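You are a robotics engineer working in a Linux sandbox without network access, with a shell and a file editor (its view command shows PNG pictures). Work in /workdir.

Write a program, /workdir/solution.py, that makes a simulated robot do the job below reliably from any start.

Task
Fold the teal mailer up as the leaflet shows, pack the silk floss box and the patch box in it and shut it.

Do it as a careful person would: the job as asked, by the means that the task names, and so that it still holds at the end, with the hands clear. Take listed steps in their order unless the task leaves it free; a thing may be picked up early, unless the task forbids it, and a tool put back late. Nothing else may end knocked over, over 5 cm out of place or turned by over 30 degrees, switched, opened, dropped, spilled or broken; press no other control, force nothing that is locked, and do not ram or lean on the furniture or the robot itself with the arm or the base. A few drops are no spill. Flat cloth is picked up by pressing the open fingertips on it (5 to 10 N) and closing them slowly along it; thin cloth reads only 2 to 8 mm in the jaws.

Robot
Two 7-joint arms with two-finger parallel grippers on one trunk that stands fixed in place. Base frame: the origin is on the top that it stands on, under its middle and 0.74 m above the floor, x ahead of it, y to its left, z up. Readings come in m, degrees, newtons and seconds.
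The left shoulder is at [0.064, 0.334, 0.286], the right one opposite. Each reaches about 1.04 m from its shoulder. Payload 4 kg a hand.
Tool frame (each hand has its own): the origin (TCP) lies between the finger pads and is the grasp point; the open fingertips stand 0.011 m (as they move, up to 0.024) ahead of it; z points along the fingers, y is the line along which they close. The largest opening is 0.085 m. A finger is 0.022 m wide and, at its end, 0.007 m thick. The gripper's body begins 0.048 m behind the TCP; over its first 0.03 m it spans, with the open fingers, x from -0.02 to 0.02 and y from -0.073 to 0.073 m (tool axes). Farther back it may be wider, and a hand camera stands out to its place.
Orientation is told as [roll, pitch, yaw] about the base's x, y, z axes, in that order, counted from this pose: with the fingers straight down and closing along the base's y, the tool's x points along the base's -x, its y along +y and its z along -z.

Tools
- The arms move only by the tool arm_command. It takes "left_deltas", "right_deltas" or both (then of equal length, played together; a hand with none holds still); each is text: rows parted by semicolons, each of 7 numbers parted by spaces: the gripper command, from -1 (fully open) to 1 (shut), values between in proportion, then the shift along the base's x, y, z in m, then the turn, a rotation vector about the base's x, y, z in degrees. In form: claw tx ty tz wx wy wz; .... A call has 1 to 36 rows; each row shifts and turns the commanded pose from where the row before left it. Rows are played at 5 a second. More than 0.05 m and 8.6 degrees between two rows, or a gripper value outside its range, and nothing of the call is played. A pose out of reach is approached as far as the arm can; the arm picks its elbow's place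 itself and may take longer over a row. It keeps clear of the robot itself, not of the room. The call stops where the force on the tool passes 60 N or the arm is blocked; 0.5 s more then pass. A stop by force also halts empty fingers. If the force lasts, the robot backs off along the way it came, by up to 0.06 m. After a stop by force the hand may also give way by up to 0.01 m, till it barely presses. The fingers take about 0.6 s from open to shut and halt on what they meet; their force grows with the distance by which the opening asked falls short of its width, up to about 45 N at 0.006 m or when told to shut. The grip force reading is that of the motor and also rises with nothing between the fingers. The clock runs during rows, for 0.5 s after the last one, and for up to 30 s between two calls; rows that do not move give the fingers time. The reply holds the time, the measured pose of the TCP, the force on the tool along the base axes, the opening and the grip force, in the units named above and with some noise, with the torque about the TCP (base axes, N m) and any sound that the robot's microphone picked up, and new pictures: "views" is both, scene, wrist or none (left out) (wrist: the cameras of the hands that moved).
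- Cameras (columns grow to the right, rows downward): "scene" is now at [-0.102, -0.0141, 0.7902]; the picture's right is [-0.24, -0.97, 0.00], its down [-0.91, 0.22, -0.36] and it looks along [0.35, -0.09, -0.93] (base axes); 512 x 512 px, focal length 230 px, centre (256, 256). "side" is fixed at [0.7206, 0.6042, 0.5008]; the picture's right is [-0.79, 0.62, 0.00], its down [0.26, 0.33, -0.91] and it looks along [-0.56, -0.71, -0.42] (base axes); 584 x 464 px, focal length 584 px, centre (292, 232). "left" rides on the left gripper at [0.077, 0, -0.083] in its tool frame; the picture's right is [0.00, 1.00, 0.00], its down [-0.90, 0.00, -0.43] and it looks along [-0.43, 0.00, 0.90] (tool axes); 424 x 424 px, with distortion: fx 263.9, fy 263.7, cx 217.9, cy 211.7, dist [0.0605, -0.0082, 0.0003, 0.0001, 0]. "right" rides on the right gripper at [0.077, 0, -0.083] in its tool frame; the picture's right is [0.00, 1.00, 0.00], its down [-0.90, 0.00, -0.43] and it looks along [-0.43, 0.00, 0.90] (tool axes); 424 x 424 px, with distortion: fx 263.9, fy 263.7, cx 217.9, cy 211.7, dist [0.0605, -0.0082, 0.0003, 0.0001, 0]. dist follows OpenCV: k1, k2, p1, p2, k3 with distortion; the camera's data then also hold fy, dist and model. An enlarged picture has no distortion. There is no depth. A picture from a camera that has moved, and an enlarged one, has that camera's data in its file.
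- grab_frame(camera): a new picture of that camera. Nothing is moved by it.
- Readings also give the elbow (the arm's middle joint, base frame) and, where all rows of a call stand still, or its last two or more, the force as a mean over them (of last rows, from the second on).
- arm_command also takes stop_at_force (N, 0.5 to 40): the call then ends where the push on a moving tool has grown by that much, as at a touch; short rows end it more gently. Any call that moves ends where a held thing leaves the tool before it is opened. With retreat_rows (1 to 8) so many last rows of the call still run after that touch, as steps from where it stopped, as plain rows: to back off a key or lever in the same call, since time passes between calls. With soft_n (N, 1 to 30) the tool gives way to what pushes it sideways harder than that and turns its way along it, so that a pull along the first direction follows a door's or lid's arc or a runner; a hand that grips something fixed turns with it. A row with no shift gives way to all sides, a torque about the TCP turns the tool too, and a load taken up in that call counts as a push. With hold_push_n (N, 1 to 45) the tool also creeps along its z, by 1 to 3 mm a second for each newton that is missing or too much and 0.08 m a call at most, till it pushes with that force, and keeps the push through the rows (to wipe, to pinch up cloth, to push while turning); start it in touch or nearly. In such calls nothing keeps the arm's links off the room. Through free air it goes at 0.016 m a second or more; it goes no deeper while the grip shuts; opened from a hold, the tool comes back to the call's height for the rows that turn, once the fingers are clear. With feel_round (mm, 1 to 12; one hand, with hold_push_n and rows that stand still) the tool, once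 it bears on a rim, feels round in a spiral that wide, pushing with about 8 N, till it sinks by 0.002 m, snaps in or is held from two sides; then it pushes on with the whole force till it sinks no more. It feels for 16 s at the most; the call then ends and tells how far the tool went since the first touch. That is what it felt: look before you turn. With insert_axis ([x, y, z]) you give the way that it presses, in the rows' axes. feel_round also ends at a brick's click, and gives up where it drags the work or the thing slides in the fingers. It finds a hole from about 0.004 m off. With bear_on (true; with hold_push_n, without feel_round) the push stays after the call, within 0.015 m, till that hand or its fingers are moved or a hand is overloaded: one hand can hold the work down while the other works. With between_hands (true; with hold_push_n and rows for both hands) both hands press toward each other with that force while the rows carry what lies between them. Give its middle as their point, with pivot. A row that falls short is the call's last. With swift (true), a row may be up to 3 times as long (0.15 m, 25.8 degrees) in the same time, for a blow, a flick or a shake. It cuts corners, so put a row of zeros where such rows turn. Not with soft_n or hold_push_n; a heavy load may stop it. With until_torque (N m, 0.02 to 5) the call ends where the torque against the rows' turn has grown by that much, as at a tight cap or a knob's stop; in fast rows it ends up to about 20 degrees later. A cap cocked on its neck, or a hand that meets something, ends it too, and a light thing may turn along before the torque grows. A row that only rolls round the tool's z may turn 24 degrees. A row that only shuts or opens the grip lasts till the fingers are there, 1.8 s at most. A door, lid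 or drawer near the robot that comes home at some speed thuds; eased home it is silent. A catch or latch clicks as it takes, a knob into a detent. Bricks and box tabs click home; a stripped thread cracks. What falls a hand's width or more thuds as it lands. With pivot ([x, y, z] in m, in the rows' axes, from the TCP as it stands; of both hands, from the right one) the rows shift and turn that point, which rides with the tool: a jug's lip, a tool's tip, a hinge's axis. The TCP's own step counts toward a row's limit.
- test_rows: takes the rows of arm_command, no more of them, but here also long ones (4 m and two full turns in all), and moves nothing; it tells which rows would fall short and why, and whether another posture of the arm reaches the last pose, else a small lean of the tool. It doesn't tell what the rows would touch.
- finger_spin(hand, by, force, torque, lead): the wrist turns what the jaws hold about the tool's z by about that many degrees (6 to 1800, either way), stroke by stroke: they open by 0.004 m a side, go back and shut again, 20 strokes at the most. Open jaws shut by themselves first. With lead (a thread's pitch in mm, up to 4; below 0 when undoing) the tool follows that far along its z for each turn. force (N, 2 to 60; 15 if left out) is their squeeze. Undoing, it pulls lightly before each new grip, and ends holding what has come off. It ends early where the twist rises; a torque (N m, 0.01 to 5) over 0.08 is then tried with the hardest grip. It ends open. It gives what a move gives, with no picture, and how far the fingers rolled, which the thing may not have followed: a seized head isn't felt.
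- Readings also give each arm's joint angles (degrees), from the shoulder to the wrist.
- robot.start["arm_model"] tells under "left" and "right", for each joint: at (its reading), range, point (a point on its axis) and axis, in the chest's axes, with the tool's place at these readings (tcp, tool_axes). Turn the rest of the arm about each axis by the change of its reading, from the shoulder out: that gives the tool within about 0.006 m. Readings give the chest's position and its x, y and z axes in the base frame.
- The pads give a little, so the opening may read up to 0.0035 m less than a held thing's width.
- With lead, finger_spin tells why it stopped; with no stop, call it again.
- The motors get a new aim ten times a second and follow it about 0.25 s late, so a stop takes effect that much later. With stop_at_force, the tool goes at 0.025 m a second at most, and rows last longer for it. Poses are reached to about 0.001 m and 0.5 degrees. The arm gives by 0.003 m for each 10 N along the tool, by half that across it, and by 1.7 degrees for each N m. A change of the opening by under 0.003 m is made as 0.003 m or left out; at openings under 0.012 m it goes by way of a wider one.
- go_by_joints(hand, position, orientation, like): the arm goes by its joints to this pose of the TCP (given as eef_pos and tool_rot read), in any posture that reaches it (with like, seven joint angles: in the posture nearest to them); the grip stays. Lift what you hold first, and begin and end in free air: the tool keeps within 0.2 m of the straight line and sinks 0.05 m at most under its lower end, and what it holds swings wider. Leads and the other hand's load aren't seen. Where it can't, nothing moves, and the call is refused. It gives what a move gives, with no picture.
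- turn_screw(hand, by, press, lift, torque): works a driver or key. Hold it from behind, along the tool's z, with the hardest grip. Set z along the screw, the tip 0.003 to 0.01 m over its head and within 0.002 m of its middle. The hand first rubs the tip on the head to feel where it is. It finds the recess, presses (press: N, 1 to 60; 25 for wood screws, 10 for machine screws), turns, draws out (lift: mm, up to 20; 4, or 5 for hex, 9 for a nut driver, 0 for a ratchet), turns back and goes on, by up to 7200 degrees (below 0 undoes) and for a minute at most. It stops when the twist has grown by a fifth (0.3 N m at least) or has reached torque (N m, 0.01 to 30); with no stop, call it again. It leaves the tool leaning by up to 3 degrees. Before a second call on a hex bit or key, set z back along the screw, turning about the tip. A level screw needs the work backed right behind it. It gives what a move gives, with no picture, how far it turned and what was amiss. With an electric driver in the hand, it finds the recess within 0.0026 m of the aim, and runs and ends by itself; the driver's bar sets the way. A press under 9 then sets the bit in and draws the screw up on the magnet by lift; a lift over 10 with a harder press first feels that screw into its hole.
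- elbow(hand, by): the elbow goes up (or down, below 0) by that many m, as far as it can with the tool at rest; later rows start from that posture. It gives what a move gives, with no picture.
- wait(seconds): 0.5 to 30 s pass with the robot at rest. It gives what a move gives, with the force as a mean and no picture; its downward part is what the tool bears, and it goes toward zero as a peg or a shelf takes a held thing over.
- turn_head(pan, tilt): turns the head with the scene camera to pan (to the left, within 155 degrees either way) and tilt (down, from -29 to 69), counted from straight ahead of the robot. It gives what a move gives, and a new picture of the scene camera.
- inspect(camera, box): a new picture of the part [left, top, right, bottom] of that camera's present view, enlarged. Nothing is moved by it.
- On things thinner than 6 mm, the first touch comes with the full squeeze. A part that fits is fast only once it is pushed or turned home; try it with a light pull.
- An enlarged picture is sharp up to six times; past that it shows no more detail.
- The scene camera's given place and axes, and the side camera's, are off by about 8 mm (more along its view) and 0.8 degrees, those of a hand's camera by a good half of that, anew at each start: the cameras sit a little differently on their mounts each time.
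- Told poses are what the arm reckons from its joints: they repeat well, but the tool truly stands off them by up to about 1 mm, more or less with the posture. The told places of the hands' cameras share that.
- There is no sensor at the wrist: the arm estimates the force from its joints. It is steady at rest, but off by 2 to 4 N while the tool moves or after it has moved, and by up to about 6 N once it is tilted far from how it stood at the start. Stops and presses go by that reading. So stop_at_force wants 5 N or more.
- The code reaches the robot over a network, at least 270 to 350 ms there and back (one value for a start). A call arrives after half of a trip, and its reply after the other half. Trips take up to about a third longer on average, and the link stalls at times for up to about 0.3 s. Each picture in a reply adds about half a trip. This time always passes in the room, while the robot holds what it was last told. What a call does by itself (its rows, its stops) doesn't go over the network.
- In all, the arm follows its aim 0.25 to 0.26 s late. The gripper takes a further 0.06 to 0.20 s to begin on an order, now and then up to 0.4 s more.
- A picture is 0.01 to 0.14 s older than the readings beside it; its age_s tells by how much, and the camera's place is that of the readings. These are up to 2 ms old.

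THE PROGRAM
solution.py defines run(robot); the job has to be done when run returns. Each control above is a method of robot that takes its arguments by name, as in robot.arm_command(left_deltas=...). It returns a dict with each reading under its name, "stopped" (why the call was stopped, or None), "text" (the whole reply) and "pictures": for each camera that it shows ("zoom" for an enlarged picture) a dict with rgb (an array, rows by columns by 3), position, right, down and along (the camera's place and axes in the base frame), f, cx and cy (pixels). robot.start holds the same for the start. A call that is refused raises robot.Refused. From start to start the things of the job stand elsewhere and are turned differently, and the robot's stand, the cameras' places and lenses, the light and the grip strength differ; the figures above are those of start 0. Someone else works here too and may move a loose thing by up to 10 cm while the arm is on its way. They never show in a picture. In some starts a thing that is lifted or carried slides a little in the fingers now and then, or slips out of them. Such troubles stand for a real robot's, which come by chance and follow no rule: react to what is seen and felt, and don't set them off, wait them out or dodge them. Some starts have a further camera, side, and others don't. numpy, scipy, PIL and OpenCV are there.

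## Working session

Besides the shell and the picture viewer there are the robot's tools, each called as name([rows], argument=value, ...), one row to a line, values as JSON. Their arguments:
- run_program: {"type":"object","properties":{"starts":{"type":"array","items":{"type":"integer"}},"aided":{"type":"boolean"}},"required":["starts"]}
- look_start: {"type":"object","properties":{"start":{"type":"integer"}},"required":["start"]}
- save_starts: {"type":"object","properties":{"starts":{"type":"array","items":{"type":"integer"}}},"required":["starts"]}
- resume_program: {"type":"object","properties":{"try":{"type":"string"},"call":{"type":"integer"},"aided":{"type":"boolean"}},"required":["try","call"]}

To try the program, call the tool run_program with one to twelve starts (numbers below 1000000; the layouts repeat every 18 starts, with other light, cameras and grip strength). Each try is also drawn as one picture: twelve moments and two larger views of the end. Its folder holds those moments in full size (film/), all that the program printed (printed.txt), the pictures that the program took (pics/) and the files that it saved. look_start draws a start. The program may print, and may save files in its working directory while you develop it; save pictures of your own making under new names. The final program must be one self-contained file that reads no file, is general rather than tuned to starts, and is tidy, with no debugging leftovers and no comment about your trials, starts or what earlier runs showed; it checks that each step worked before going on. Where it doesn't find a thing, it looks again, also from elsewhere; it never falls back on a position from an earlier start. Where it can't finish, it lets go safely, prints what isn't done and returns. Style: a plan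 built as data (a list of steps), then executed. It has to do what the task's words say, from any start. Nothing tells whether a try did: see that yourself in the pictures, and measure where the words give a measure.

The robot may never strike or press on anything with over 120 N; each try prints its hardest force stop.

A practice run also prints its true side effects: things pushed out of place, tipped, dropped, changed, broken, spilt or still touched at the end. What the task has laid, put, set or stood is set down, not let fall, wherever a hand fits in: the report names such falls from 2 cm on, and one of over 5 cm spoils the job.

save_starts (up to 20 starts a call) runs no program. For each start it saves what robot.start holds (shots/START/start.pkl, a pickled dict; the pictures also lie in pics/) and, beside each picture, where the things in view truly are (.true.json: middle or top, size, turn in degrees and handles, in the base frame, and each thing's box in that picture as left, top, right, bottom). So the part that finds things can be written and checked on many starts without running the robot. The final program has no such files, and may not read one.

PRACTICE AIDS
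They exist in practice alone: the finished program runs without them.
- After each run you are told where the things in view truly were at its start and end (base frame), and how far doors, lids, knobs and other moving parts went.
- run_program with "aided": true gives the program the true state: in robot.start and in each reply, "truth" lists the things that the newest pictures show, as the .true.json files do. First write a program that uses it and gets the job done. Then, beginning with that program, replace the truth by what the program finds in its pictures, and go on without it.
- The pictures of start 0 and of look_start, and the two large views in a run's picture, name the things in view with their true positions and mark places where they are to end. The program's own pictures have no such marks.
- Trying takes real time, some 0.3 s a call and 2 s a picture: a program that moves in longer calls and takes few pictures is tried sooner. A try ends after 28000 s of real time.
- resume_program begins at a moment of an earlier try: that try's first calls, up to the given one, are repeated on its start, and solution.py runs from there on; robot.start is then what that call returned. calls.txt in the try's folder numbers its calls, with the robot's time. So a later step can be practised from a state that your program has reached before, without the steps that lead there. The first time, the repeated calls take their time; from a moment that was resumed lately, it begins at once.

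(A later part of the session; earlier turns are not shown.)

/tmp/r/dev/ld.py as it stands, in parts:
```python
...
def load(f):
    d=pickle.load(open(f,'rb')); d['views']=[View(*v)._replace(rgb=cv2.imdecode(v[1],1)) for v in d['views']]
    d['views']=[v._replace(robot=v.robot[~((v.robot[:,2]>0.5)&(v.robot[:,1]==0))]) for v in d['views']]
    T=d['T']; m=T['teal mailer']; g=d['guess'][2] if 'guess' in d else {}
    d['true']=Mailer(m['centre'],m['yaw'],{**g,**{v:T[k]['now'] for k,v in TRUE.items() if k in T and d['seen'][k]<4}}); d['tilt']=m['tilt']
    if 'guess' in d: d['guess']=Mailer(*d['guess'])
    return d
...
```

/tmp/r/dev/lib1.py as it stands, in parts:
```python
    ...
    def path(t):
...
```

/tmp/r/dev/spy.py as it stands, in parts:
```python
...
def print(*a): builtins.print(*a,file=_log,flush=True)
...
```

```bash
cd /workdir && wc -l src/*.py && cat src/l_job.py && cat mk.sh final.sh
```

```text
    99 src/a_head.py
   152 src/b_model.py
   405 src/c_arms.py
    63 src/d_eyes.py
    95 src/d_fit.py
   164 src/d_sight.py
   123 src/d_things.py
   138 src/e_push.py
   169 src/e_skill.py
    77 src/e_wall.py
    95 src/f_carry.py
    77 src/g_front.py
    96 src/h_side.py
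    66 src/i_lid.py
   286 src/j_pack.py
    47 src/k_shut.py
   140 src/l_job.py
   113 src/m_plan.py
  2405 total
# ---------------------------------------------------------------- keeping track of the work

class Job:
    """The robot, and what it knows of the mailer and the boxes."""

    def __init__(self, robot):
        self.rig = Rig(robot)
        self.eyes = Eyes(self.rig)
        self.mailer, self.boxes = None, {}
        self.trail = []             # poses from which the blank was pushed on
        self.clicks = {s: [] for s in SIDES}        # whether a side wall clicked, press by press
        self.unsure = set()         # boxes that were handled since they were last seen
        self.packed = set()         # boxes that were last seen in their place in the mailer

    def things(self, without=None):
        loose = [box for name, box in self.boxes.items() if name not in self.packed | {without}]
        return joined(*([self.mailer.spheres()] if self.mailer else []), *map(box_spheres, loose))

    def fill_level(self, without=None):
        return CARD + sum(BOX_SIZES[name][2] for name in self.packed - {without})

    def expect(self, folds):
        self.mailer = self.mailer.folded(folds)

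    def send_hands(self, where):
        for side in sorted(HANDS, key=lambda side: -self.rig.arms[side].pose.p[2]):
            self.rig.go(side, getattr(self.rig.arms[side], where), self.things())

    def mailer_views(self, cameras=CAMERAS):
        corners = np.vstack(list(self.mailer.outlines().values()))
        around = np.vstack([corners + 0.03 * way for way in (X, -X, Y, -Y, UP)])
        return [self.eyes.snapshot(camera, around) for camera in cameras]

    def search_views(self):
        """Ever more pictures of the table, from ever more places."""
        yield [self.eyes.snapshot(camera) for camera in CAMERAS]
        for where in ("parked", "watching"):
            self.send_hands(where)
            yield [self.eyes.snapshot(camera) for camera in CAMERAS]
        for side, arm in self.rig.arms.items():
            for x, y, aim in ((0.3, 0.55, 0.45), (0.12, 0.7, 0.45), (0.2, 0.7, 0.75)):
                eye = np.array([x, arm.sign * y, 0.36])
                self.rig.go(side, looking(eye, [0.13, arm.sign * aim, 0], X), self.things())
                yield [self.eyes.snapshot(side)]

    def find_blank(self):
        for views in itertools.islice(self.search_views(), 3):
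            self.mailer = find_place(views[:1], search_mailer(views[0], Mailer(0.15 * X, 0)))
            if self.mailer:
                return views
        raise Failure("the mailer is nowhere to be seen")

    def calibration_views(self):
        """The blank, seen by each hand from two sides with the camera turned far round."""
        rig, views, target = self.rig, [], self.mailer.at(*BALANCE)
        for side, arm in rig.arms.items():
            for x, y, z, roll in ((0.30, -0.12, 0.34, -110), (0.24, 0.04, 0.38, 110)):
                eye = np.array([x, 0.7 * target[1] + arm.sign * y, z])
                poses = (looking(eye, target, heading(arm.sign * (45 + share * roll)))
                         for share in (1, 0.8, 0.6, 0.4))
                for pose in poses:
                    if rig.fits(side, [pose], room=0.03, alone=True):
                        rig.go(side, pose, self.things())
                        views += self.mailer_views([side])
                        break
            rig.go(side, arm.watching, self.things())
        return views + self.mailer_views()

    def survey(self):
        """Find table, blank and boxes, and learn from the blank how the cameras truly sit."""
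        for side, arm in self.rig.arms.items():
            x, y, z = arm.pose.p
            self.rig.move(side, [arm.pose._replace(p=np.array([min(x, 0.32), y, max(z, 0.33)]))])
        self.send_hands("parked")
        overviews = self.find_blank()
        self.note_table(overviews[0])
        self.mailer, self.eyes.errors = calibrate(self.calibration_views(), self.mailer)
        overviews = [corrected(view, self.eyes.errors[view.camera]) for view in overviews]
        self.note_table(overviews[0])
        for name in BOX_SIZES:
            self.find_box(name, overviews)

    def note_table(self, view):
        self.rig.table_outline, standing_ahead = find_table(view)
        self.rig.furniture = joined(UNSEEN, standing_ahead)

    def seek_mailer(self):
        """Look over the whole table for a mailer that is not where it was expected."""
        view = self.eyes.snapshot("scene")
        guess = search_mailer(view, self.mailer)
        self.mailer = find_place([view], guess, self.boxes.values()) or self.mailer

    def look(self):
        """Bring the hands away and see where the mailer stands and how it is folded."""
        for least in (0.935, 0.92, 0.9, 0.88):
            self.send_hands("watching")
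            views, guess = self.mailer_views(), self.mailer
            self.mailer = track_mailer(views, guess, self.boxes.values(), least) or guess
            if self.mailer is guess:
                self.seek_mailer()
            elif self.mailer.is_at(guess, 0.07):
                break
        else:
            raise Failure("the mailer is not to be seen standing on the table")
        for name in sorted(self.unsure):
            self.find_box(name, views)

    def confirm_mailer(self):
        """Just before it is touched, see that the mailer still is where the hands expect it."""
        aside = max(HANDS, key=lambda side: norm(self.rig.arms[side].pose.p - self.mailer.middle))
        views = self.mailer_views(["scene", aside])
        seen = find_place(views, self.mailer, self.boxes.values(), least=0.7)
        if not (seen and seen.is_at(self.mailer, 0.007)):
            self.seek_mailer()
            raise Failure("the mailer has been moved")

    def find_box(self, name, views):
        self.unsure.add(name)
        for views in itertools.chain([views], self.search_views()):
            box = spot_box(name, views, self.mailer, self.fill_level(without=name),
                           self.rig.over_table)
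            if box:
                self.boxes[name] = box
                self.unsure.discard(name)
                self.packed.discard(name)
                if is_snug(box, self.mailer, self.fill_level()):
                    self.packed.add(name)
                return
        raise Failure(f"the {name} is nowhere to be seen")

    def look_at_held(self, name, side, expected):
        """How far a box has slid along itself in the fingers; None if it sits badly there."""
        seen, overlap = fit_box(name, [self.eyes.snapshot(side)], expected, [0])
        slip = (seen.middle - expected.middle) @ expected.axes[:, 0]
        return slip if overlap > 0.6 and abs(slip) < 0.012 else None

    def look_closely(self, name, side):
        self.find_box(name, [self.eyes.snapshot(side)])


(cat src/*.py dev/spy.py; echo; echo "$1") > solution.py
cat src/*.py | grep -v '#DBG' > solution.py
python3 - <<'P'
import ast,re,collections
s=open('solution.py').read(); t=ast.parse(s)
names=collections.Counter(re.findall(r'[A-Za-z_]\w*',s))
defs=[n.name for n in ast.walk(t) if isinstance(n,(ast.FunctionDef,ast.ClassDef))]+[n.id for n in ast.walk(t) if isinstance(n,ast.Name) and isinstance(n.ctx,ast.Store)]+[a.asname or a.name for n in ast.walk(t) if isinstance(n,(ast.Import,ast.ImportFrom)) for a in n.names]
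print('unused',[d for d in set(defs) if names[d]<2])
for f in ast.walk(t):
    if isinstance(f,ast.FunctionDef):
        st={n.id for n in ast.walk(f) if isinstance(n,ast.Name) and isinstance(n.ctx,ast.Store)}|{a.arg for a in f.args.args}
        ld={n.id for n in ast.walk(f) if isinstance(n,ast.Name) and isinstance(n.ctx,ast.Load)}
        if st-ld-{'_','self'}: print(f.name,st-ld-{'_','self'})
L=s.split('\n'); print(len(L),'lines; over 100:',sum(len(l)>100 for l in L),'max',max(map(len,L)))
print([l for l in L if 'print(' in l or 'dbg' in l])
P
```

```bash
cd /workdir && cat src/d_eyes.py src/d_fit.py src/d_sight.py && cat dev/spy.py && cat runs/112_start217/pics/165_zoom.json | head -40; for i in 150 151 152 153 154 155 156 157 158 159 160 161 162 163 164 165; do python3 -c "
import json;d=json.load(open('runs/112_start217/pics/${i}_zoom.json'));print($i,{k:d[k] for k in d if k in('position','f','width','height','camera')})"; done
```

```text
# ---------------------------------------------------------------- cameras

# axes: right, down, along; robot: spheres round those of its parts that may hide something
View = namedtuple("View", "camera rgb position axes f centre robot")


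def view_of(camera, picture, robot=None):
    return View(camera, picture["rgb"], np.array(picture["position"]),
                np.array([picture["right"], picture["down"], picture["along"]]),
                picture["f"], np.array([picture["cx"], picture["cy"]]), robot)


def project(view, points):
    local = (points - view.position) @ view.axes.T
    return view.centre + view.f * local[..., :2] / np.maximum(local[..., 2:], 0.01)


def corrected(view, error):
    """A view whose camera sits off its told place by a shift and a turn in its own axes."""
    return view._replace(position=view.position + error[:3] @ view.axes,
                         axes=turn(error[3:]) @ view.axes)


class Eyes:
    """Takes undistorted pictures of parts of the room, with the cameras' errors taken out."""

    def __init__(self, rig):
        self.rig = rig
        self.errors = {camera: np.zeros(6) for camera in CAMERAS}
        self.frames = {side: view_of(side, rig.robot.grab_frame(camera=side)["pictures"][side])
                       for side in HANDS}
        self.held = {side: rig.measured(side) for side in HANDS}
        self.turn_head(0)

    def turn_head(self, pan):
        reply = self.rig.note(self.rig.robot.turn_head(pan=pan, tilt=69))
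        self.frames["scene"] = view_of("scene", reply["pictures"]["scene"])

    def frame(self, camera):
        """The camera's whole view, from where it is now."""
        frame = self.frames[camera]
        if camera in HANDS:
            then, now = self.held[camera], self.rig.measured(camera)
            spin = now.R @ then.R.T
            return frame._replace(position=now.p + spin @ (frame.position - then.p),
                                  axes=frame.axes @ spin.T)
        return frame

    def snapshot(self, camera, points=None):
        """A picture of all the camera's view, or of the part that holds these points."""
        rig, frame = self.rig, self.frame(camera)
        size = len(frame.rgb)
        pixels = np.array([[0, 0], [size, size]]) if points is None else project(frame, points)
        low, high = np.clip([pixels.min(0), pixels.max(0)], 0, size)
        span = int(np.clip(max(high - low), size / 5, size))
        corner = np.clip((low + high - span) / 2, 0, size - span).astype(int).tolist()
        reply = rig.robot.inspect(camera=camera, box=corner + [v + span for v in corner])
        robot = joined(POST[POST[:, 2] < 0.5], *(
            arm.spheres(rig.measured(side), rig.reading[side + "_elbow"])
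            for side, arm in rig.arms.items()))
        return corrected(view_of(camera, reply["pictures"]["zoom"], robot), self.errors[camera])


# ---------------------------------------------------------------- fitting drawings to pictures

def tealness(rgb):
    """About 0.45 on the mailer, 0 on grey things and -0.4 on wood."""
    r, g, b = cv2.split(np.float32(rgb))
    return (np.minimum(g, b) - r) / (g + 10)


def ramp(values, low, high):
    return np.uint8(255 * np.clip((values - low) / (high - low), 0, 1))


def covered(view, spheres, margin=0.008):
    """The pixels in which these spheres appear."""
    size = len(view.rgb)
    grid = (np.arange(0, size, 4) + 1.5)
    pixels = np.dstack(np.meshgrid(grid, grid))
    rays = np.dstack([(pixels - view.centre) / view.f, np.ones(pixels.shape[:2])]) @ view.axes
    toward, radii = spheres[:, :3] - view.position, spheres[:, 3] + margin
    outside = norm(toward) > radii + 0.02
    grazing = np.sqrt(norm(toward[outside]) ** 2 - radii[outside] ** 2)
    hits = (rays / norm(rays)[..., None] @ toward[outside].T > grazing).any(-1)
    return cv2.resize(np.uint8(hits), (size, size), interpolation=cv2.INTER_NEAREST) > 0


def behind_robot(view):
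    """The pixels in which the robot, which is grey or dark, may be hiding something."""
    brightness = view.rgb.max(-1)
    return covered(view, view.robot) & (
        (abs(tealness(view.rgb)) < 0.25) | (brightness < 0.45 * np.percentile(brightness, 80)))


def raster(view, points):
    """Pixel places in sixteenths, as OpenCV's drawing takes them."""
    return np.int32(np.clip(16 * project(view, points), -1e5, 1e5))


class Evidence:
    """Where a picture shows a thing's colour, and where something else may be hiding it."""

    def __init__(self, view, seen, hidden, target):
        self.view, self.seen, self.hidden = view, seen, np.uint8(hidden)
        self.pixel = 1000 * max(norm(target - view.position), 0.15) / view.f     # in millimetres
        self.shrunk = [seen]
        for _ in range(6):
            self.shrunk.append(cv2.pyrDown(self.shrunk[-1]))

    def misfit(self, drawing, blur):
        """Blurred differences of a drawing; their squares add up to an area in square mm."""
        level = int(np.clip(np.round(np.log2(1700 * blur / self.pixel)), 1, 6))
        image = cv2.copyTo(self.seen, self.hidden, drawing)
        for _ in range(level):
            image = cv2.pyrDown(image)
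        return (np.float32(image) - self.shrunk[level]).ravel() * (self.pixel * 2 ** level / 255)


def misfit_of(evidences, drawings, blur):
    return np.concatenate([evidence.misfit(drawing, blur)
                           for evidence, drawing in zip(evidences, drawings)])


def borne_out(evidences, drawings):
    """The share of the drawings, where nothing hides them, that has the colour in the pictures."""
    seen = visible = 0.0
    for evidence, drawing in zip(evidences, drawings):
        inside = (drawing > 0) & (evidence.hidden == 0)
        visible += inside.sum() * evidence.pixel ** 2
        seen += (evidence.seen[inside] > 127).sum() * evidence.pixel ** 2
    return seen / (visible + 1)


def descend(misfit, values, per_metre, blurs, free=None):
    """Gauss-Newton steps on misfit(values, blur), from coarse to fine.

    `per_metre` tells how much each value has to change to shift the drawing by a metre."""
    values = np.array(values, float)
    for blur in blurs:
        nudges = np.diag(0.7 * blur * np.asarray(per_metre))[slice(None) if free is None else free]
        now = misfit(values, blur)
        for _ in range(6):
            slopes = np.array([misfit(values + nudge, blur) - misfit(values - nudge, blur)
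                               for nudge in nudges]) / 2
            curvature = (slopes @ slopes.T).astype(float)
            damping = 0.01 * np.diag(np.diag(curvature) + 1)
            step = -np.linalg.solve(curvature + damping, slopes @ now)
            tried = [values + share * np.clip(step, -4, 4) @ nudges for share in (0.4, 1, 2)]
            best = min(((misfit(v, blur), v) for v in tried), key=lambda entry: entry[0] @ entry[0])
            if best[0] @ best[0] >= now @ now:
                break
            now, values = best
            if abs(step).max() < 0.25:
                break
    return values


# ---------------------------------------------------------------- seeing the mailer

def cut_edges():
    """Short pieces of the card's cut edges: their panels' numbers, corners and outward normals."""
    slot = np.array([(1, 1), (1, -1), (-1, -1), (-1, 1)]) * SLOT_SIZE / 2
    pieces = [(0, [(s * SLOT_X + 0.7 * x, y, CARD) for x, y in slot], UP) for s in SIDES]
    for number, (name, panel) in enumerate(PANELS.items()):
        creases = [other for other in PANELS.values() if other.parent == name]
        creases += [panel] * (panel.parent is not None)
        winding = np.sign(cv2.contourArea(np.float32(panel.outline[:, :2]), oriented=True))
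        for a, b in zip(panel.outline, np.roll(panel.outline, -1, 0)):
            if all(abs(([a, b] - other.crease) @ other.outward).max() > 1e-5 for other in creases):
                ends = np.linspace(a, b, int(norm(b - a) / 0.009) + 2)
                pieces += [(number, [p - CARD / 2 * UP, q - CARD / 2 * UP, q + CARD / 2 * UP,
                                     p + CARD / 2 * UP], winding * unit(cross(b - a, UP)))
                           for p, q in zip(ends, ends[1:])]
    return map(np.array, zip(*pieces))


def panel_map():
    """Which panel each square millimetre of the flat blank belongs to, from -0.3 m on."""
    numbers = np.full((600, 600), -1, np.int32)
    for number, panel in enumerate(PANELS.values()):
        cv2.fillPoly(numbers, [np.int32(1000 * panel.outline[:, :2] + 300)], number)
    return numbers


EDGE_PANELS, EDGE_CORNERS, EDGE_NORMALS = cut_edges()
PANEL_MAP = panel_map()
CREASES = list(PANELS)[1:]
# How far the farthest card that a crease moves is from it, about.
LEVERS = np.array([{"back": 0.14, "lid": 0.11, "outer": 0.09}.get(
    name if isinstance(name, str) else name[0], 0.045) for name in CREASES])


def draw_mailer(views, mailer):
    """Per view, a picture of where the mailer is teal: on its faces, but not on its cut edges."""
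    R, t = map(np.array, zip(*(mailer.placings[name] for name in PANELS)))
    faces = [(panel.outline + side * CARD / 2 * UP) @ R[i].T + t[i]
             for i, panel in enumerate(PANELS.values()) for side in SIDES]
    corners = EDGE_CORNERS @ R[EDGE_PANELS].transpose(0, 2, 1) + t[EDGE_PANELS, None]
    normals = np.einsum("nij,nj->ni", R[EDGE_PANELS], EDGE_NORMALS)
    middles, numbers = corners.mean(1) + 0.001 * normals, np.arange(len(PANELS))[:, None]
    ends = np.cumsum([len(face) for face in faces])[:-1]
    for view in views:
        image = np.zeros(view.rgb.shape[:2], np.uint8)
        for face in np.split(raster(view, np.vstack(faces)), ends):
            cv2.fillPoly(image, [face], 255, shift=4)
        facing = ((view.position - middles) * normals).sum(1) > 0
        eye, spots = ((points - t[:, None]) @ R for points in (view.position, middles[facing]))
        share = (eye[..., 2] - CARD / 2) / (eye[..., 2] - spots[..., 2] + 1e-9)
        crossings = np.int32(np.clip(1000 * (eye + share[..., None] * (spots - eye)) + 300, 0, 599))
        behind = ((PANEL_MAP[crossings[..., 1], crossings[..., 0]] == numbers)
                  & (share > 0) & (share < 0.998)).any(0)
        yield cv2.fillPoly(cv2.erode(image, None), list(raster(view, corners[facing][~behind])), 0,
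                           shift=4)


def mailer_evidence(view, mailer, boxes=()):
    teal = tealness(view.rgb)
    by_boxes = np.uint8(covered(view, joined(*map(box_spheres, boxes))))
    for name in BOX_SIZES if boxes else ():
        for patch in box_patches(name, view.rgb):
            cv2.polylines(cv2.fillConvexPoly(by_boxes, patch, 1), [patch], True, 1, 5)
    return Evidence(view, ramp(teal, 0.1, 0.3), (behind_robot(view) | by_boxes) & (teal < 0.25),
                    mailer.middle)


def mailer_values(mailer):
    return np.r_[mailer.middle[:2], mailer.yaw, [mailer.folds[name] for name in CREASES]]


def mailer_of(values):
    return Mailer([*values[:2], 0], values[2], dict(zip(CREASES, values[3:])))


MAILER_PER_METRE = np.r_[1, 1, np.degrees(1 / np.r_[0.12, LEVERS])]
PLACE = [0, 1, 2]


def search_mailer(view, guess):
    """The place at which the mailer, folded as guessed, best covers the teal in a scene picture."""
    top = view._replace(rgb=np.zeros((400, 400, 3)), axes=np.array([-Y, -X, -UP]), f=160,
                        centre=np.array([200.0, 240.0]))
    spread = np.array([(x, y, 0) for x in (0, 0.3) for y in (-0.3, 0.3)])
    warp = cv2.getPerspectiveTransform(*(np.float32(project(v, spread)) for v in (view, top)))
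    evidence = mailer_evidence(view, guess)
    votes = cv2.warpPerspective(np.float32(evidence.seen / 255 - 0.5) * (1 - evidence.hidden),
                                warp, (400, 400))
    middle, best = project(top, guess.middle).astype(int), []
    for yaw in range(0, 360, 10):
        drawing, = draw_mailer([top._replace(centre=top.centre - middle + 70)],
                               guess.moved(guess.middle, yaw))
        scores = cv2.filter2D(votes, -1, np.float32(drawing[:141, :141]),
                              borderType=cv2.BORDER_CONSTANT)
        _, score, _, peak = cv2.minMaxLoc(scores)
        shift = (peak - middle) @ top.axes[:2] * top.position[2] / top.f
        best.append((score, guess.moved(guess.middle + shift, yaw)))
    return max(best, key=lambda entry: entry[0])[1]


def fit_place(evidences, mailer, blurs):
    views = [evidence.view for evidence in evidences]
    return mailer_of(descend(
        lambda values, blur: misfit_of(evidences, draw_mailer(views, mailer_of(values)), blur),
        mailer_values(mailer), MAILER_PER_METRE, blurs, PLACE))


def fit_folds(evidences, guess):
    """Fit place and folds; a fold that the pictures do not show stays as guessed."""
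    views, expected = [evidence.view for evidence in evidences], mailer_values(guess)

    def misfit(values, blur):
        doubt = np.float32(4 * np.arcsinh((values - expected)[3:] / 8))
        return np.r_[misfit_of(evidences, draw_mailer(views, mailer_of(values)), blur), doubt]

    values = descend(misfit, expected, MAILER_PER_METRE, (0.005,))
    for _ in range(3):
        before = values
        for i, nudge in enumerate(np.eye(len(values))[3:], 3):
            values = min([values] + [values + (angle - values[i]) * nudge
                                     for angle in range(-48, 175, 9)],
                         key=lambda values: norm(misfit(values, 0.004)))
        if abs(values - before).max() < 6:
            break
        values = descend(misfit, values, MAILER_PER_METRE, (0.005,))
    return mailer_of(descend(misfit, values, MAILER_PER_METRE, (0.0025,)))


def find_place(views, guess, boxes=(), least=0.85):
    """The mailer, folded as guessed, where the pictures show it near the guess; or None."""
    evidences = [mailer_evidence(view, guess, boxes) for view in views]
    mailer = fit_place(evidences, guess, (0.016, 0.005))
    return mailer if borne_out(evidences, draw_mailer(views, mailer)) > least else None


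def track_mailer(views, guess, boxes, least):
    """The mailer's place and folds, or None if the pictures do not bear them out."""
    evidences = [mailer_evidence(view, guess, boxes) for view in views]
    mailer = fit_folds(evidences, fit_place(evidences, guess, (0.02, 0.008)))
    print('   borne',round(borne_out(evidences, draw_mailer(views, mailer)),3)) if borne_out(evidences, draw_mailer(views, mailer))<0.945 else 0 #DBG
    return mailer if borne_out(evidences, draw_mailer(views, mailer)) > least else None


def calibrate(views, blank):
    """The blank's place and the cameras' errors that make all views of it agree."""
    evidences = [mailer_evidence(view, blank) for view in views]
    usual = np.concatenate([np.repeat([0.008, 0.8], 3) * (1 if camera == "scene" else 0.55)
                            for camera in CAMERAS])

    def unpack(values):
        return (blank.moved([*values[:2], 0], values[2]),
                dict(zip(CAMERAS, values[3:].reshape(-1, 6))))

    def misfit(values, blur):
        mailer, errors = unpack(values)
        drawings = draw_mailer([corrected(view, errors[view.camera]) for view in views], mailer)
        return np.r_[misfit_of(evidences, drawings, blur), np.float32(3 * values[3:] / usual)]

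    per_metre = np.r_[MAILER_PER_METRE[:3], np.tile([1, 1, 3, 120, 120, 400], len(CAMERAS))]
    return unpack(descend(misfit, np.r_[mailer_values(blank)[:3], 0 * usual], per_metre,
                          (0.012, 0.005, 0.002, 0.002)))


import builtins
np.set_printoptions(precision=4, suppress=True, linewidth=200)
_log=open('log.txt','w')
def print(*a): builtins.print(*a,file=_log,flush=True)
TRUE={'front wall':'front','back wall':'back','lid':'lid','tuck flap':'tuck'}
for _s,_n in((1,'right'),(-1,'left')):
    for _a,_b in(('front ear','front ear'),('back ear','back ear'),('outer wall','outer'),('wall top','top'),('inner wall','inner'),('lid wing','wing')): TRUE[_n+' '+_a]=(_b,_s)
def short(k): return k if isinstance(k,str) else ''.join(w[0] for w in k[0].split())+'+-'[k[1]<0]
class Spy:
    """wraps the robot: keeps the truth, logs odd replies"""
    def __init__(s,robot):
        s._r=robot; s.T={}; s.start=robot.start; s.Refused=robot.Refused; s.seen={}; s.n=0; s.time=0; s.take(robot.start); s.cams=dict(robot.start.get('pictures') or {})
    def take(s,r):
        s.time=r.get('time',s.time)
        for x in r.get('truth') or []: 
            k=x['name'].replace('teal mailer ','')
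            if k=='mailer leaflet' and k in s.T and norm(np.subtract(x['centre'],s.T[k]['centre']))>0.002: print('LEAFLET MOVED',s.n,x['centre'])
            s.T[k]=x; s.seen[k]=s.n
    def __getattr__(s,k):
        f=getattr(s._r,k)
        def g(**kw):
            r=f(**kw); s.n+=1; s.take(r)
            if k=='grab_frame': s.cams.update(r['pictures'])
            if k in('arm_command','go_by_joints'):
                ex=[l[:170] for l in r['text'].split('\n') if l and not l.startswith(('left_','right_','time','chest','head')) and 'joints allow' not in l and 'as was asked' not in l]
                if ex: print('   !',s.n,ex)
                for h in HANDS:
                    if h+'_deltas' in kw and h+'_elbow' in r and s.time:
                        a=Arm(s.start,h); R=Rotation.from_euler("xyz",r[h+"_tool_rot"],degrees=True).as_matrix()@POINTING_DOWN
                        po=a.posture(np.array(r[h+'_eef_pos']),R[:,2]); d=norm(po.elbow-r[h+'_elbow'])
                        if d>ELB[0] and type(s._r).__name__!='Mock': print('   ELBOW',s.n,h,round(d,3),po.elbow.round(2),np.round(r[h+'_elbow'],2),np.round(r[h+'_joint angles']),np.round(r[h+'_eef_pos'],2),R[:,2].round(2),'roll %.0f slack %.0f'%(a.roll(Pose(np.array(r[h+'_eef_pos']),R,0)),po.slack))
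            return r
        return g
    def mailer(s):
        m=s.T['teal mailer']
        return Mailer(m['centre'],m['yaw'],{v:s.T[k]['now'] for k,v in TRUE.items() if k in s.T})
    def text(s):
        m=s.T['teal mailer']
        return ' '.join('%s=%.0f%s'%(short(v),s.T[k]['now'],'?'*(s.seen[k]<s.n)) for k,v in TRUE.items() if k in s.T and abs(s.T[k]['now'])>1.5)+' | %s %.0f %s'%(m['centre'],m['yaw'],m['tilt'] or '')
    def zoom(s,cam,p,size=0.3):
        if cam not in s.cams: s.grab_frame(camera=cam)
        c=s.cams[cam]
        d=np.array(p)-c['position']; z=d@c['along']; u=c['cx']+c['f']*(d@c['right'])/z; v=c['cy']+c['f']*(d@c['down'])/z; r=c['f']*size/2/z
        H,W=c['rgb'].shape[:2]
        return s.inspect(camera=cam,box=[int(max(0,u-r)),int(max(0,v-r)),int(min(W,u+r)),int(min(H,v+r))])
def dbg(job,tag,side=None):
    r=job.rig; e=''
    if side and PEEK[0]=='hand': job.robot.inspect(camera=side,box=[62,100,372,410])
    elif side and PEEK[0]: job.robot.zoom(PEEK[0],job.mailer.at(*PEEK[1]),PEEK[2])
    if side: e='lag %s gap %.4f'%((job.mailer.axes.T@(r.measured(side).p-r.arms[side].pose.p)*1e3).round(1),r.reading[side+'_finger_gap'])
    print('[%d %.0fs] %s:'%(job.robot.n,job.robot.time,tag),(job.robot.text() if job.robot.T else '') if side else seen_text(job.mailer)+' '+diff(job.mailer),e)
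ELB=[0.07]
PEEK=[None,(0,0.03,0.04),0.4]
import pickle,time
SPY=[None]; COUNT=[0]; USE=['truth']; RANGE=[None,None,None,None,{}]
def dump(kind,views,**k):
    pickle.dump(dict(kind=kind,views=[tuple(v._replace(rgb=cv2.imencode('.png',v.rgb)[1])) for v in views],T=dict(SPY[0].T),seen={n:SPY[0].n-v for n,v in SPY[0].seen.items()},n=SPY[0].n,**k),open('d%03d_%s.pkl'%(COUNT[0],kind),'wb')); COUNT[0]+=1
def raw(m): return (m.middle,m.yaw,m.folds)
def true_mailer(guess=None,age=4):
    s=SPY[0]; m=s.mailer()
    return Mailer(m.middle,m.yaw,{**(guess.folds if guess else {}),**{v:s.T[k]['now'] for k,v in TRUE.items() if k in s.T and s.seen[k]>s.n-age}})
def true_box(n,age=4):
    s=SPY[0]
    return Box(np.array(s.T[n]['centre']),turn(s.T[n]['yaw']*UP),BOX_SIZES[n]) if n in s.T and s.seen[n]>s.n-age else None
SEE={k:globals().get(k) for k in('find_place','calibrate','track_mailer','spot_box','fit_box')}
def diff(m):
    s=SPY[0]
    if 'teal mailer' not in s.T: return ''
    t=s.mailer(); return 'err %s %.1f %s'%(((m.middle-t.middle)[:2]*1e3).round(1),wrap(m.yaw-t.yaw),' '.join('%s%+.0f'%(short(v),m.folds[v]-t.folds[v]) for k,v in TRUE.items() if k in s.T and s.seen[k]>s.n-4 and abs(m.folds[v]-t.folds[v])>5.5))
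def seen_text(m): return ' '.join('%s=%.0f'%(short(k),v) for k,v in m.folds.items() if abs(v)>4)+' | %s %.0f'%(m.middle[:2].round(3),m.yaw)
def calibrate(views,m):
    dump('cal',views,guess=raw(m)); m,err=SEE['calibrate'](views,m); print('cal',len(views),diff(m),*[np.r_[(e[:3]*1000).round(1),e[3:].round(2)] for e in err.values()]); pickle.dump(err,open('err.pkl','wb')); return m,err
def track_mailer(views,g,boxes,least):
    dump('track',views,guess=raw(g),boxes=[tuple(b) for b in boxes]); m=SEE['track_mailer'](views,g,boxes,least)
    if not m: print('LOST',COUNT[0]-1)
    return m
def fit_box(name,views,g,free,*a):
    b,o=SEE['fit_box'](name,views,g,free,*a)
    if not a:
        dump('held',views,name=name,box=tuple(g)); t=SPY[0].T.get(name)
        print('   held',COUNT[0]-1,((b.middle-g.middle)@g.axes*1e3).round(1),turn_between(np.eye(3),g.axes.T@b.axes).round(),round(o,2),'true',t and (((t['centre']-g.middle)@g.axes*1e3).round(1),t['tilt'],round(np.degrees(np.arccos(g.axes[2,2])))))
    return b,o
def find_place(views,g,boxes=(),*a,**k):
    m=SEE['find_place'](views,g,boxes,*a,**k)
    if not (m and m.is_at(g,0.004)): dump('place',views,guess=raw(g),boxes=[tuple(b) for b in boxes]); print('PLACE',COUNT[0]-1,g.middle[:2],round(g.yaw),m and (m.middle[:2],round(m.yaw),diff(m)))
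    return m
def spot_box(name,views,m,support,ot):
    dump('box',views,name=name,guess=raw(m),support=support); b=SEE['spot_box'](name,views,m,support,ot); t=SPY[0].T.get(name)
    print('   box',COUNT[0]-1,name[0],len(views),b and (b.middle.round(3),t and (((b.middle-t['centre'])*1e3).round(1),round(wrap(2*(azimuth_of(b.axes[:,0])-t['yaw']))/2,1),t['tilt'])))
    return b
_Job=Job
class Job(_Job):
    def __init__(s,robot):
        s.robot=SPY[0]=Spy(robot); _Job.__init__(s,s.robot)
    def survey(s):
        if RANGE[0] is None: _Job.survey(s); pickle.dump((s.rig.table_outline,s.rig.furniture),open('table.pkl','wb')); return dbg(s,'surveyed')
        s.eyes.errors.update(RANGE[4]); s.mailer=true_mailer(Mailer(LEVEL,0,RANGE[3]),99); s.look(); s.note_table(s.eyes.snapshot('scene'))
        for n in BOX_SIZES: s.find_box(n,[s.eyes.snapshot('scene')])
def choose(job,plan):
    if RANGE[2]: plan=make_plan(BLANK_PLACES[RANGE[2]<0])
    return plan[RANGE[0]:RANGE[1]]
BOXED={'back':90,'tuck':25,'front':90,**{(e,s):90 for e in('front ear','back ear','outer','top','inner') for s in SIDES}}
LEANED={**BOXED,'lid':-38,'tuck':58,('wing',1):100,('wing',-1):100}
def drop(job,name,off,rot=LEVEL):
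    """dev: take a box, hold it at `off` (mailer frame) over the mailer, and open"""
    rig=job.rig
    side,grip,path=reach_for(job,name,partial(packing_options,job.mailer,support=job.fill_level())); box=job.boxes[name]; job.unsure.add(name)
    sq=[p._replace(gap=grip.gap-0.007) for p in (grip,shifted(grip,0.08*UP),*path)]
    rig.move(side,[p._replace(gap=0.078) for p in sq[1::-1]],0.02); rig.move(side,sq[:1]*4,0.02); rig.arms[side].take(box_spheres(box),grip); rig.move(side,sq[1:2],0.02)
    rig.go(side,sq[2],job.things(without=name)); b=held(box,grip,sq[2]); b=Box(job.mailer.at(*off),turn(job.mailer.axes@rot)@b.axes,b.size); top=carried(grip,box,b)._replace(gap=sq[2].gap)
    rig.move(side,[top]); rig.arms[side].take(joined(),grip); rig.move(side,[top._replace(gap=0.07)]*3+[shifted(top,0.05*UP)._replace(gap=0.07)])
    try: job.look()
    finally: state(job,name,'DROP')
def state(job,name,tag):
    t=job.robot.T[name]; m=job.robot.mailer(); b=job.boxes[name]
    print(tag,name,'true',(m.local(t['centre'])*1e3).round(),round(wrap(2*(t['yaw']-m.yaw))/2),'tilt',t['tilt'],'seen',(m.local(b.middle)*1e3).round(),-round(spin_to(b,m.x)),'tilt %.0f'%np.degrees(np.arccos(abs(b.axes[2,2]))),name in job.packed)
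def drop_test(robot,*offs):
    job=Job(robot); job.survey(); plan=make_plan(BLANK_PLACES[1]); offs=list(offs)
    for name,step in zip(BOX_SIZES,plan[-3:]):
        def act(job,f=step.action):
            f(job); job.look(); state(job,name,'AFTER')
        while offs and name not in job.packed:
            try: drop(job,name,*offs.pop(0))
            except Failure as e: print('trouble in drop',e); job.rig.let_go(); job.look()
            carry_out(job,step._replace(action=act,is_done=lambda job:name in job.packed or lies_flat(job.boxes[name],0) and not job.mailer.surrounds(job.boxes[name].middle,-0.08)))
        carry_out(job,step._replace(action=act))
    carry_out(job,plan[-1]); print('END',job.robot.text())
{"position": [-0.1003, 0.0, 0.7902], "right": [0.0008, -1.0, 0.0], "down": [-0.932, -0.0007, -0.3623], "along": [0.3623, 0.0003, -0.932], "f": 246.9, "cx": 256.0, "cy": 256.0, "age_s": 0.043}150 {'position': [0.3398, 0.2701, 0.3496], 'f': 393.9}
151 {'position': [0.3385, -0.2696, 0.351], 'f': 520.2}
152 {'position': [-0.1003, 0.0, 0.7902], 'f': 246.9}
154 {'position': [-0.1003, 0.0, 0.7902], 'f': 936.3}
155 {'position': [0.3398, 0.2701, 0.3497], 'f': 399.3}
156 {'position': [0.3385, -0.2696, 0.351], 'f': 524.9}
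157 {'position': [-0.1003, 0.0, 0.7902], 'f': 246.9}
158 {'position': [-0.1003, 0.0, 0.7902], 'f': 936.3}
159 {'position': [0.3398, 0.2701, 0.3497], 'f': 399.3}
160 {'position': [0.3385, -0.2696, 0.351], 'f': 524.9}
161 {'position': [-0.1003, 0.0, 0.7902], 'f': 246.9}
162 {'position': [-0.1003, 0.0, 0.7902], 'f': 936.3}
163 {'position': [0.3398, 0.2701, 0.3497], 'f': 398.1}
164 {'position': [0.3385, -0.2696, 0.351], 'f': 522.5}
165 {'position': [-0.1003, 0.0, 0.7902], 'f': 246.9}Traceback (most recent call last):
  File "<string>", line 2, in <module>
    import json;d=json.load(open('runs/112_start217/pics/153_zoom.json'));print(153,{k:d[k] for k in d if k in('position','f','width','height','camera')})
                            ~~~~^^^^^^^^^^^^^^^^^^^^^^^^^^^^^^^^^^^^^^^^
FileNotFoundError: [Errno 2] No such file or directory: 'runs/112_start217/pics/153_zoom.json'
```

```bash
cd /workdir && python3 -c "
import cv2,numpy as np
ims=[cv2.resize(cv2.imread('runs/112_start217/pics/%d_zoom.png'%i),(512,512)) for i in (162,163,164)]
import sys
sys.path.insert(0,'.')
t=[]
for im in ims:
    b,g,r=cv2.split(np.float32(im)); tl=(np.minimum(g,b)-r)/(g+10)
    t.append(cv2.cvtColor(np.uint8(255*np.clip((tl-0.1)/0.2,0,1)),cv2.COLOR_GRAY2BGR))
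cv2.imwrite('v/a.png',np.vstack([np.hstack(ims),np.hstack(t)]))
"
```

```text
(no output)
```

View /workdir/v/a.png

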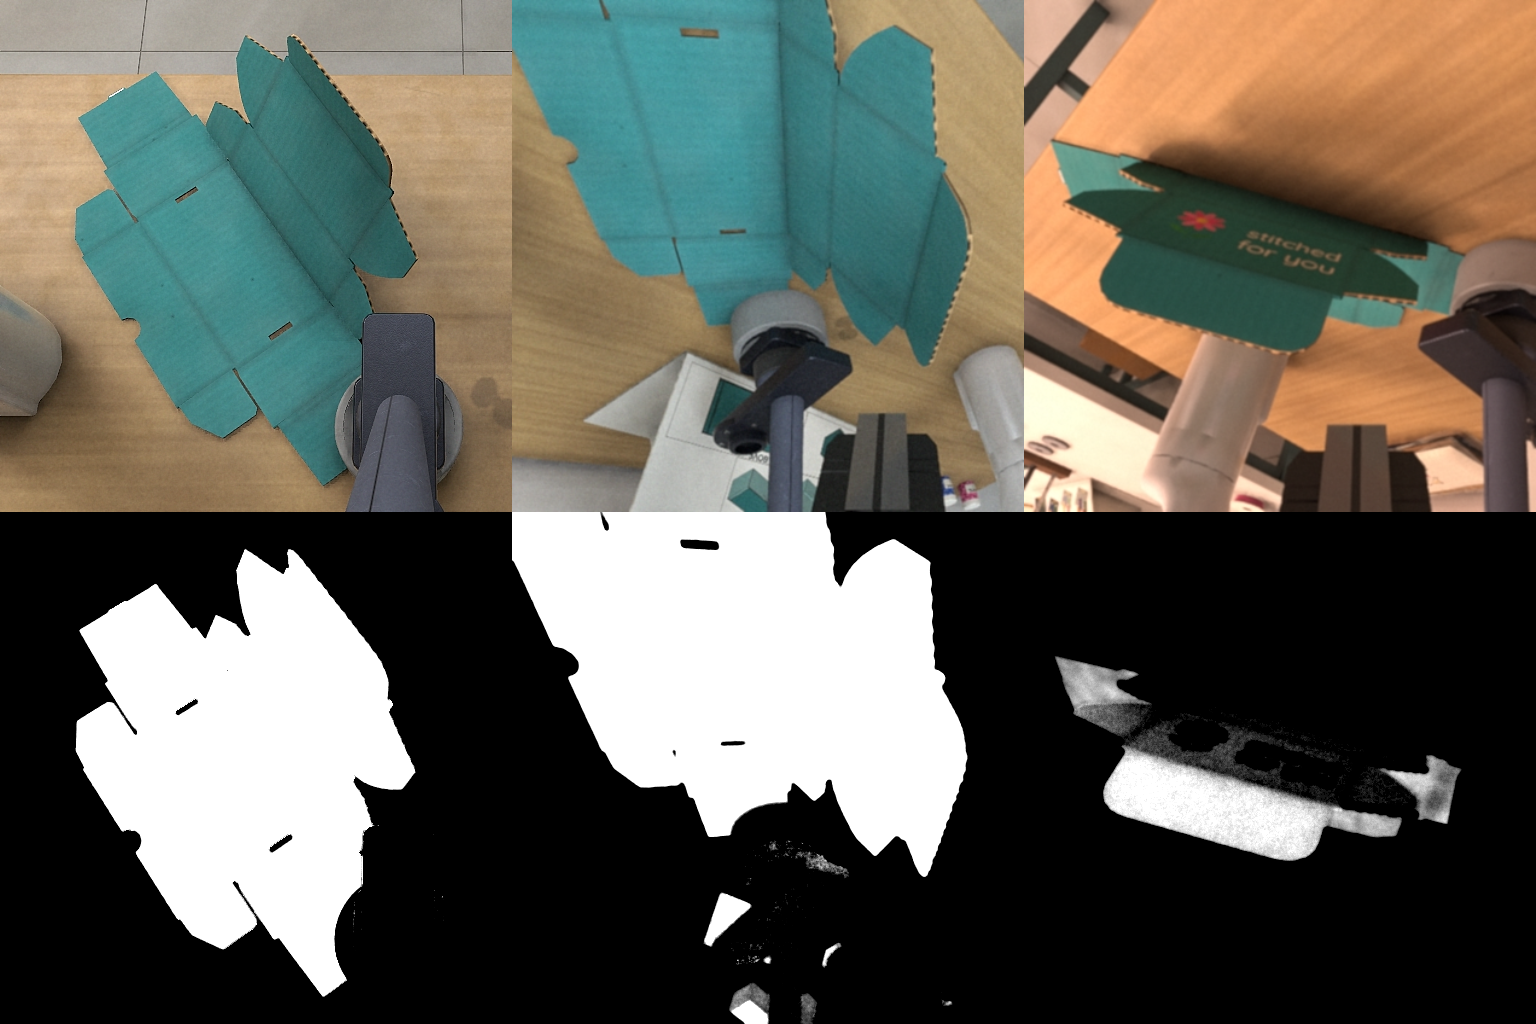

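```bash
cd /workdir && cat src/d_things.py && cat src/a_head.py && ls runs | tail -40 && ls runs/112_start217/pics | head -40 && cat runs/112_start217/calls.txt | head -50 | tr '\n' ';'
```

```text
# ---------------------------------------------------------------- seeing the boxes and the table

def colours(rgb):
    """Hue (red to yellow is 1), saturation and brightness, counted from those of the table."""
    r, g, b = cv2.split(np.float32(rgb))
    fullness = r - np.minimum(g, b)
    hue, saturation = (g - b) / (abs(fullness) + 3), fullness / (r + 10)
    wood = (saturation > 0.27) & (saturation < 0.56) & (hue > 0.3) & (hue < 0.67)
    return [values - np.median(np.r_[values[wood], usual])
            for values, usual in ((hue, 0.54), (saturation, 0.4), (np.log(r + 5), 5))]


def box_patches(name, rgb):
    """Outlines of the patches in a box's colour: pink, or yellower and fuller than the wood."""
    hue, saturation, _ = colours(rgb)
    mask = ((hue < -0.57) & (saturation > -0.15) if name == "patch box"
            else (hue > 0.085) & (saturation > 0.06))
    kernel = np.ones((3, 3))
    mask = cv2.morphologyEx(cv2.morphologyEx(np.uint8(mask), cv2.MORPH_CLOSE, kernel),
                            cv2.MORPH_OPEN, kernel)
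    contours = cv2.findContours(mask, cv2.RETR_EXTERNAL, cv2.CHAIN_APPROX_SIMPLE)[0]
    return [cv2.convexHull(contour)[:, 0] for contour in contours if cv2.contourArea(contour) > 40]


def on_level(view, pixels, height):
    """Where the rays through these pixels come down to a height."""
    rays = np.c_[(pixels - view.centre) / view.f, np.ones(len(pixels))] @ view.axes
    return view.position + rays * (height - view.position[2]) / np.minimum(rays[:, 2:], -0.01)


def box_guesses(name, views, support):
    """Where a box would lie on a support of that height, for each patch of about its size."""
    length, width, height = size = BOX_SIZES[name]
    guesses = []
    for view in views:
        for patch in box_patches(name, view.rgb):
            top = on_level(view, patch, support + height)
            (x, y), sides, angle = cv2.minAreaRect(np.float32(top[:, :2]))
            middle = np.array([x, y, support + height / 2])
            if (0.25 < np.prod(sides) / (length * width) < 2.5 and -0.1 < x < 0.6
                    and all(norm(middle - other.middle) > 0.03 for other in guesses)):
                guesses.append(Box(middle, turn((angle + 90 * (sides[0] < sides[1])) * UP), size))
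    return guesses


def draw_box(views, box):
    corners = box_corners(box)
    for view in views:
        image = np.zeros(view.rgb.shape[:2], np.uint8)
        if ((corners - view.position) @ view.axes[2]).min() > 0.03:
            cv2.fillConvexPoly(image, cv2.convexHull(raster(view, corners)), 255, shift=4)
        yield image


def fit_box(name, views, guess, free, turns=(LEVEL,)):
    """The box fitted to the pictures, and how well it and its colour overlap there.

    `free` picks from its shifts along its own three axes and its turns about them;
    the fit is begun from each of the `turns`."""
    evidences = []
    for view, drawing in zip(views, draw_box(views, guess)):
        seen = np.zeros_like(drawing)
        for patch in box_patches(name, view.rgb):
            if (cv2.fillConvexPoly(np.zeros_like(drawing), patch, 255) & drawing).any():
                cv2.fillConvexPoly(seen, patch, 255)
        teal = cv2.dilate(np.uint8(tealness(view.rgb) > 0.25), np.ones((5, 5))) > 0
        hidden = (behind_robot(view) | teal) & (seen == 0)
        evidences.append(Evidence(view, seen, hidden, guess.middle))

    def box_of(values):
        return guess._replace(middle=guess.middle + guess.axes @ values[:3],
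                              axes=guess.axes @ turn(values[3:]))

    def misfit(values, blur):
        return misfit_of(evidences, draw_box(views, box_of(values)), blur)

    values = min((descend(misfit, np.r_[LEVEL, begin], np.repeat([1, 1400], 3),
                          (0.012, 0.004, 0.0015), free) for begin in turns),
                 key=lambda values: norm(misfit(values, 0.0015)))
    area = sum(evidence.seen.sum() / 255 * evidence.pixel ** 2 for evidence in evidences)
    return box_of(values), 1 - norm(misfit(values, 0.0015)) ** 2 / (area + 1)


def spot_box(name, views, mailer, support, over_table):
    """The box as the pictures show it, or None; `support` is the level in the mailer.

    If it is not plainly lying there or on the table, it may be leaning on the mailer."""
    fits = [fit_box(name, views, guess, [0, 1, 5], (LEVEL, 90 * UP))
            for level in (0, support) for guess in box_guesses(name, views, level)
            if over_table(guess.middle) > 0
            and mailer.surrounds(guess.middle, 0.012) == (level > 0)]
    if len(views) > 1 and all(overlap < 0.95 for _, overlap in fits):
        for guess in box_guesses(name, views, 0.03):
            if mailer.surrounds(guess.middle, -0.06):
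                box, overlap = fit_box(name, views, guess, None, (LEVEL, 50 * X, -50 * X, 90 * UP))
                fits.append((box, overlap - 0.04))
    print('   fits',name,[(b.middle.round(3),round(b.axes[2,2],2),round(o,2)) for b,o in fits]) if len(fits)!=1 or fits[0][1]<0.85 else 0 #DBG
    box, overlap = max(fits, key=lambda entry: entry[1], default=(None, 0))
    return box if overlap > 0.8 else None


def find_table(view):
    """The outline of the wooden top, and a wall that leans back wherever a thing stands ahead."""
    cell = 0.005
    xs, ys = np.arange(-0.3, 0.8, cell), np.arange(-1.1, 1.1, cell)
    grid = np.dstack([*np.meshgrid(xs, ys), np.zeros((len(ys), len(xs)))])
    pixels = np.float32(project(view, grid))
    hue, saturation, brightness = colours(view.rgb)
    wood = (abs(hue) < 0.13) & (abs(saturation) < 0.11) & (brightness > -0.5)
    grey = (saturation < -0.17) & (tealness(view.rgb) < 0.15) & ~covered(view, view.robot, 0.015)
    wood, grey = (cv2.morphologyEx(cv2.remap(np.uint8(mask), pixels, None, cv2.INTER_NEAREST),
                                   cv2.MORPH_OPEN, np.ones((4, 4)))
                  for mask in (wood, grey))
    parts = cv2.connectedComponents(wood)[1]
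    near = np.isin(parts, parts[:, abs(xs - 0.15) < 0.1]) & (wood > 0)
    outline = cv2.convexHull(cv2.findNonZero(np.uint8(near)))
    top = cv2.erode(cv2.fillConvexPoly(np.zeros_like(wood), outline, 1), np.ones((9, 9)))
    taken = ((grey & top) * (xs > 0.27) > 0)[::4]
    feet = [(xs[row.argmax()], y) for y, row in zip(ys[::4], taken) if row.any()]
    return np.float32(outline * cell + [xs[0], ys[0]]), joined(
        *(rod((x + 0.02, y, 0), (x + 0.115, y, 0.26), 0.022)[::2] for x, y in feet if x < 0.5))


"""Fold the teal mailer as its leaflet shows, pack the two boxes in it and shut it.

Lengths are in metres and angles in degrees.  The mailer's own frame has its origin on the
table under the middle of its floor, x along its length and y from the front wall to the lid.
"""
import itertools
import re
from collections import namedtuple
from contextlib import contextmanager
from functools import cached_property, partial

import cv2
import numpy as np
from scipy.spatial.distance import cdist
from scipy.spatial.transform import Rotation

# ---------------------------------------------------------------- geometry

X, Y, UP = np.eye(3)
LEVEL = np.zeros(3)


class Failure(Exception):
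    """A step could not be carried out."""


class NoRoom(Failure):
    """The hands cannot do a step where the mailer stands."""


def sin(angle):
    return np.sin(np.radians(angle))


def cos(angle):
    return np.cos(np.radians(angle))


def wrap(angle):
    return (angle + 180) % 360 - 180


def norm(v):
    return np.linalg.norm(v, axis=-1)


def unit(v):
    return np.asarray(v, float) / max(norm(v), 1e-12)


def cross(a, b):
    return np.array([a[1] * b[2] - a[2] * b[1], a[2] * b[0] - a[0] * b[2],
                     a[0] * b[1] - a[1] * b[0]])


def angle_between(a, b):
    return np.degrees(np.arctan2(norm(cross(a, b)), a @ b))


def flat(v):
    return np.asarray(v, float) * [1, 1, 0]


def heading(azimuth):
    return np.array([cos(azimuth), sin(azimuth), 0.0])


def azimuth_of(v):
    return np.degrees(np.arctan2(v[1], v[0]))


def turn(vector):
    """The matrix of a rotation vector."""
    return cv2.Rodrigues(np.radians(np.asarray(vector, float)))[0]


def turn_between(start, end):
    return Rotation.from_matrix(end @ start.T).as_rotvec(degrees=True)


def rod(start, end, radius):
    """Obstacles are rows of spheres (x, y, z, radius); these fill a rod with round ends."""
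    count = int(norm(np.subtract(end, start)) / max(0.6 * radius, 0.008)) + 2
    return np.c_[np.linspace(start, end, count), np.full(count, radius)]


def joined(*obstacles):
    return np.vstack([np.zeros((0, 4)), *obstacles])


def placed_spheres(spheres, R, t):
    return np.c_[spheres[:, :3] @ R.T + t, spheres[:, 3]]


def clearance(some, others):
    gaps = cdist(some[:, :3], others[:, :3]) - some[:, 3:] - others[:, 3]
    return gaps.min(initial=1.0)


103_start116
103_start117
103_start130
103_start131
103_start132
103_start133
103_start134
103_start135
104_start117
105_start117
106_start136
106_start137
106_start138
106_start139
106_start140
106_start141
106_start142
106_start143
107_start117
108_start117
109_start138
110_start117
111_start200
111_start201
111_start202
111_start203
111_start204
111_start205
111_start206
111_start207
111_start208
111_start209
111_start210
111_start211
112_start212
112_start213
112_start214
112_start215
112_start216
112_start217
000_left.json
000_left.png
000_right.json
000_right.png
000_scene.json
000_scene.png
000_side.json
000_side.png
001_left.json
001_left.png
002_right.json
002_right.png
003_scene.json
003_scene.png
011_zoom.json
011_zoom.png
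012_zoom.json
012_zoom.png
013_zoom.json
013_zoom.png
017_zoom.json
017_zoom.png
021_zoom.json
021_zoom.png
028_zoom.json
028_zoom.png
031_zoom.json
031_zoom.png
033_zoom.json
033_zoom.png
035_zoom.json
035_zoom.png
036_zoom.json
036_zoom.png
037_zoom.json
037_zoom.png
039_zoom.json
039_zoom.png
040_zoom.json
040_zoom.png
1 0.2 s grab_frame;2 0.8 s grab_frame;3 2.6 s turn_head;4 4.0 s arm_command;5 5.1 s arm_command;6 11.7 s arm_command;7 15.3 s go_by_joints;8 22.2 s arm_command;9 22.5 s inspect;10 23.1 s inspect;11 23.6 s inspect;12 29.5 s arm_command;13 31.4 s elbow;14 31.8 s inspect;15 38.0 s arm_command;16 40.5 s elbow;17 40.9 s inspect;18 49.1 s arm_command;19 50.6 s arm_command;20 55.0 s arm_command;21 57.2 s elbow;22 57.6 s inspect;23 63.5 s arm_command;24 63.8 s inspect;25 68.4 s arm_command;26 68.8 s inspect;27 69.3 s inspect;28 69.8 s inspect;29 74.3 s inspect;30 74.9 s inspect;31 75.4 s inspect;32 81.3 s arm_command;33 81.7 s inspect;34 83.8 s arm_command;35 85.9 s arm_command;36 87.8 s arm_command;37 97.0 s arm_command;38 100.3 s arm_command;39 100.6 s inspect;40 102.2 s arm_command;41 103.7 s arm_command;42 106.3 s arm_command;43 106.6 s inspect;44 110.8 s arm_command;45 111.2 s inspect;46 111.7 s inspect;47 112.3 s inspect;48 120.9 s arm_command;49 121.3 s inspect;50 121.9 s inspect;
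```

```bash
cd /workdir && ls dev shots | head -120; du -sh runs; df -h . | tail -1; nproc
```

```text
dev:
a.py
all.sh
cal.py
dry.py
e1.py
e10.py
e11.py
e12.py
e13.py
e14.py
e15.py
e16.py
e17.py
e18.py
e19.py
e2.py
e3.py
e4.py
e5.py
e6.py
e7.py
e8.py
e9.py
ed.py
err.py
errs.py
kin.py
ld.py
lib0.py
lib1.py
mock.py
ov.py
r2.py
rect.py
rnd.py
seq.py
sh.py
spy.py
t.py
t10.py
t11.py
t12.py
t13.py
t14.py
t15.py
t16.py
t17.py
t18.py
t19.py
t2.py
t20.py
t21.py
t22.py
t3.py
t4.py
t5.py
t6.py
t7.py
t8.py
t9.py
t_ear.py
t_front.py
t_push.py
tab.py
top.py
tr.py
w.py
w2.py
x1.py

shots:
0
1
10
11
12
13
14
15
16
17
2
3
4
5
6
7
8
9
7.8G	runs
/dev/vda        252G  9.3G   72G  12% /
2
```

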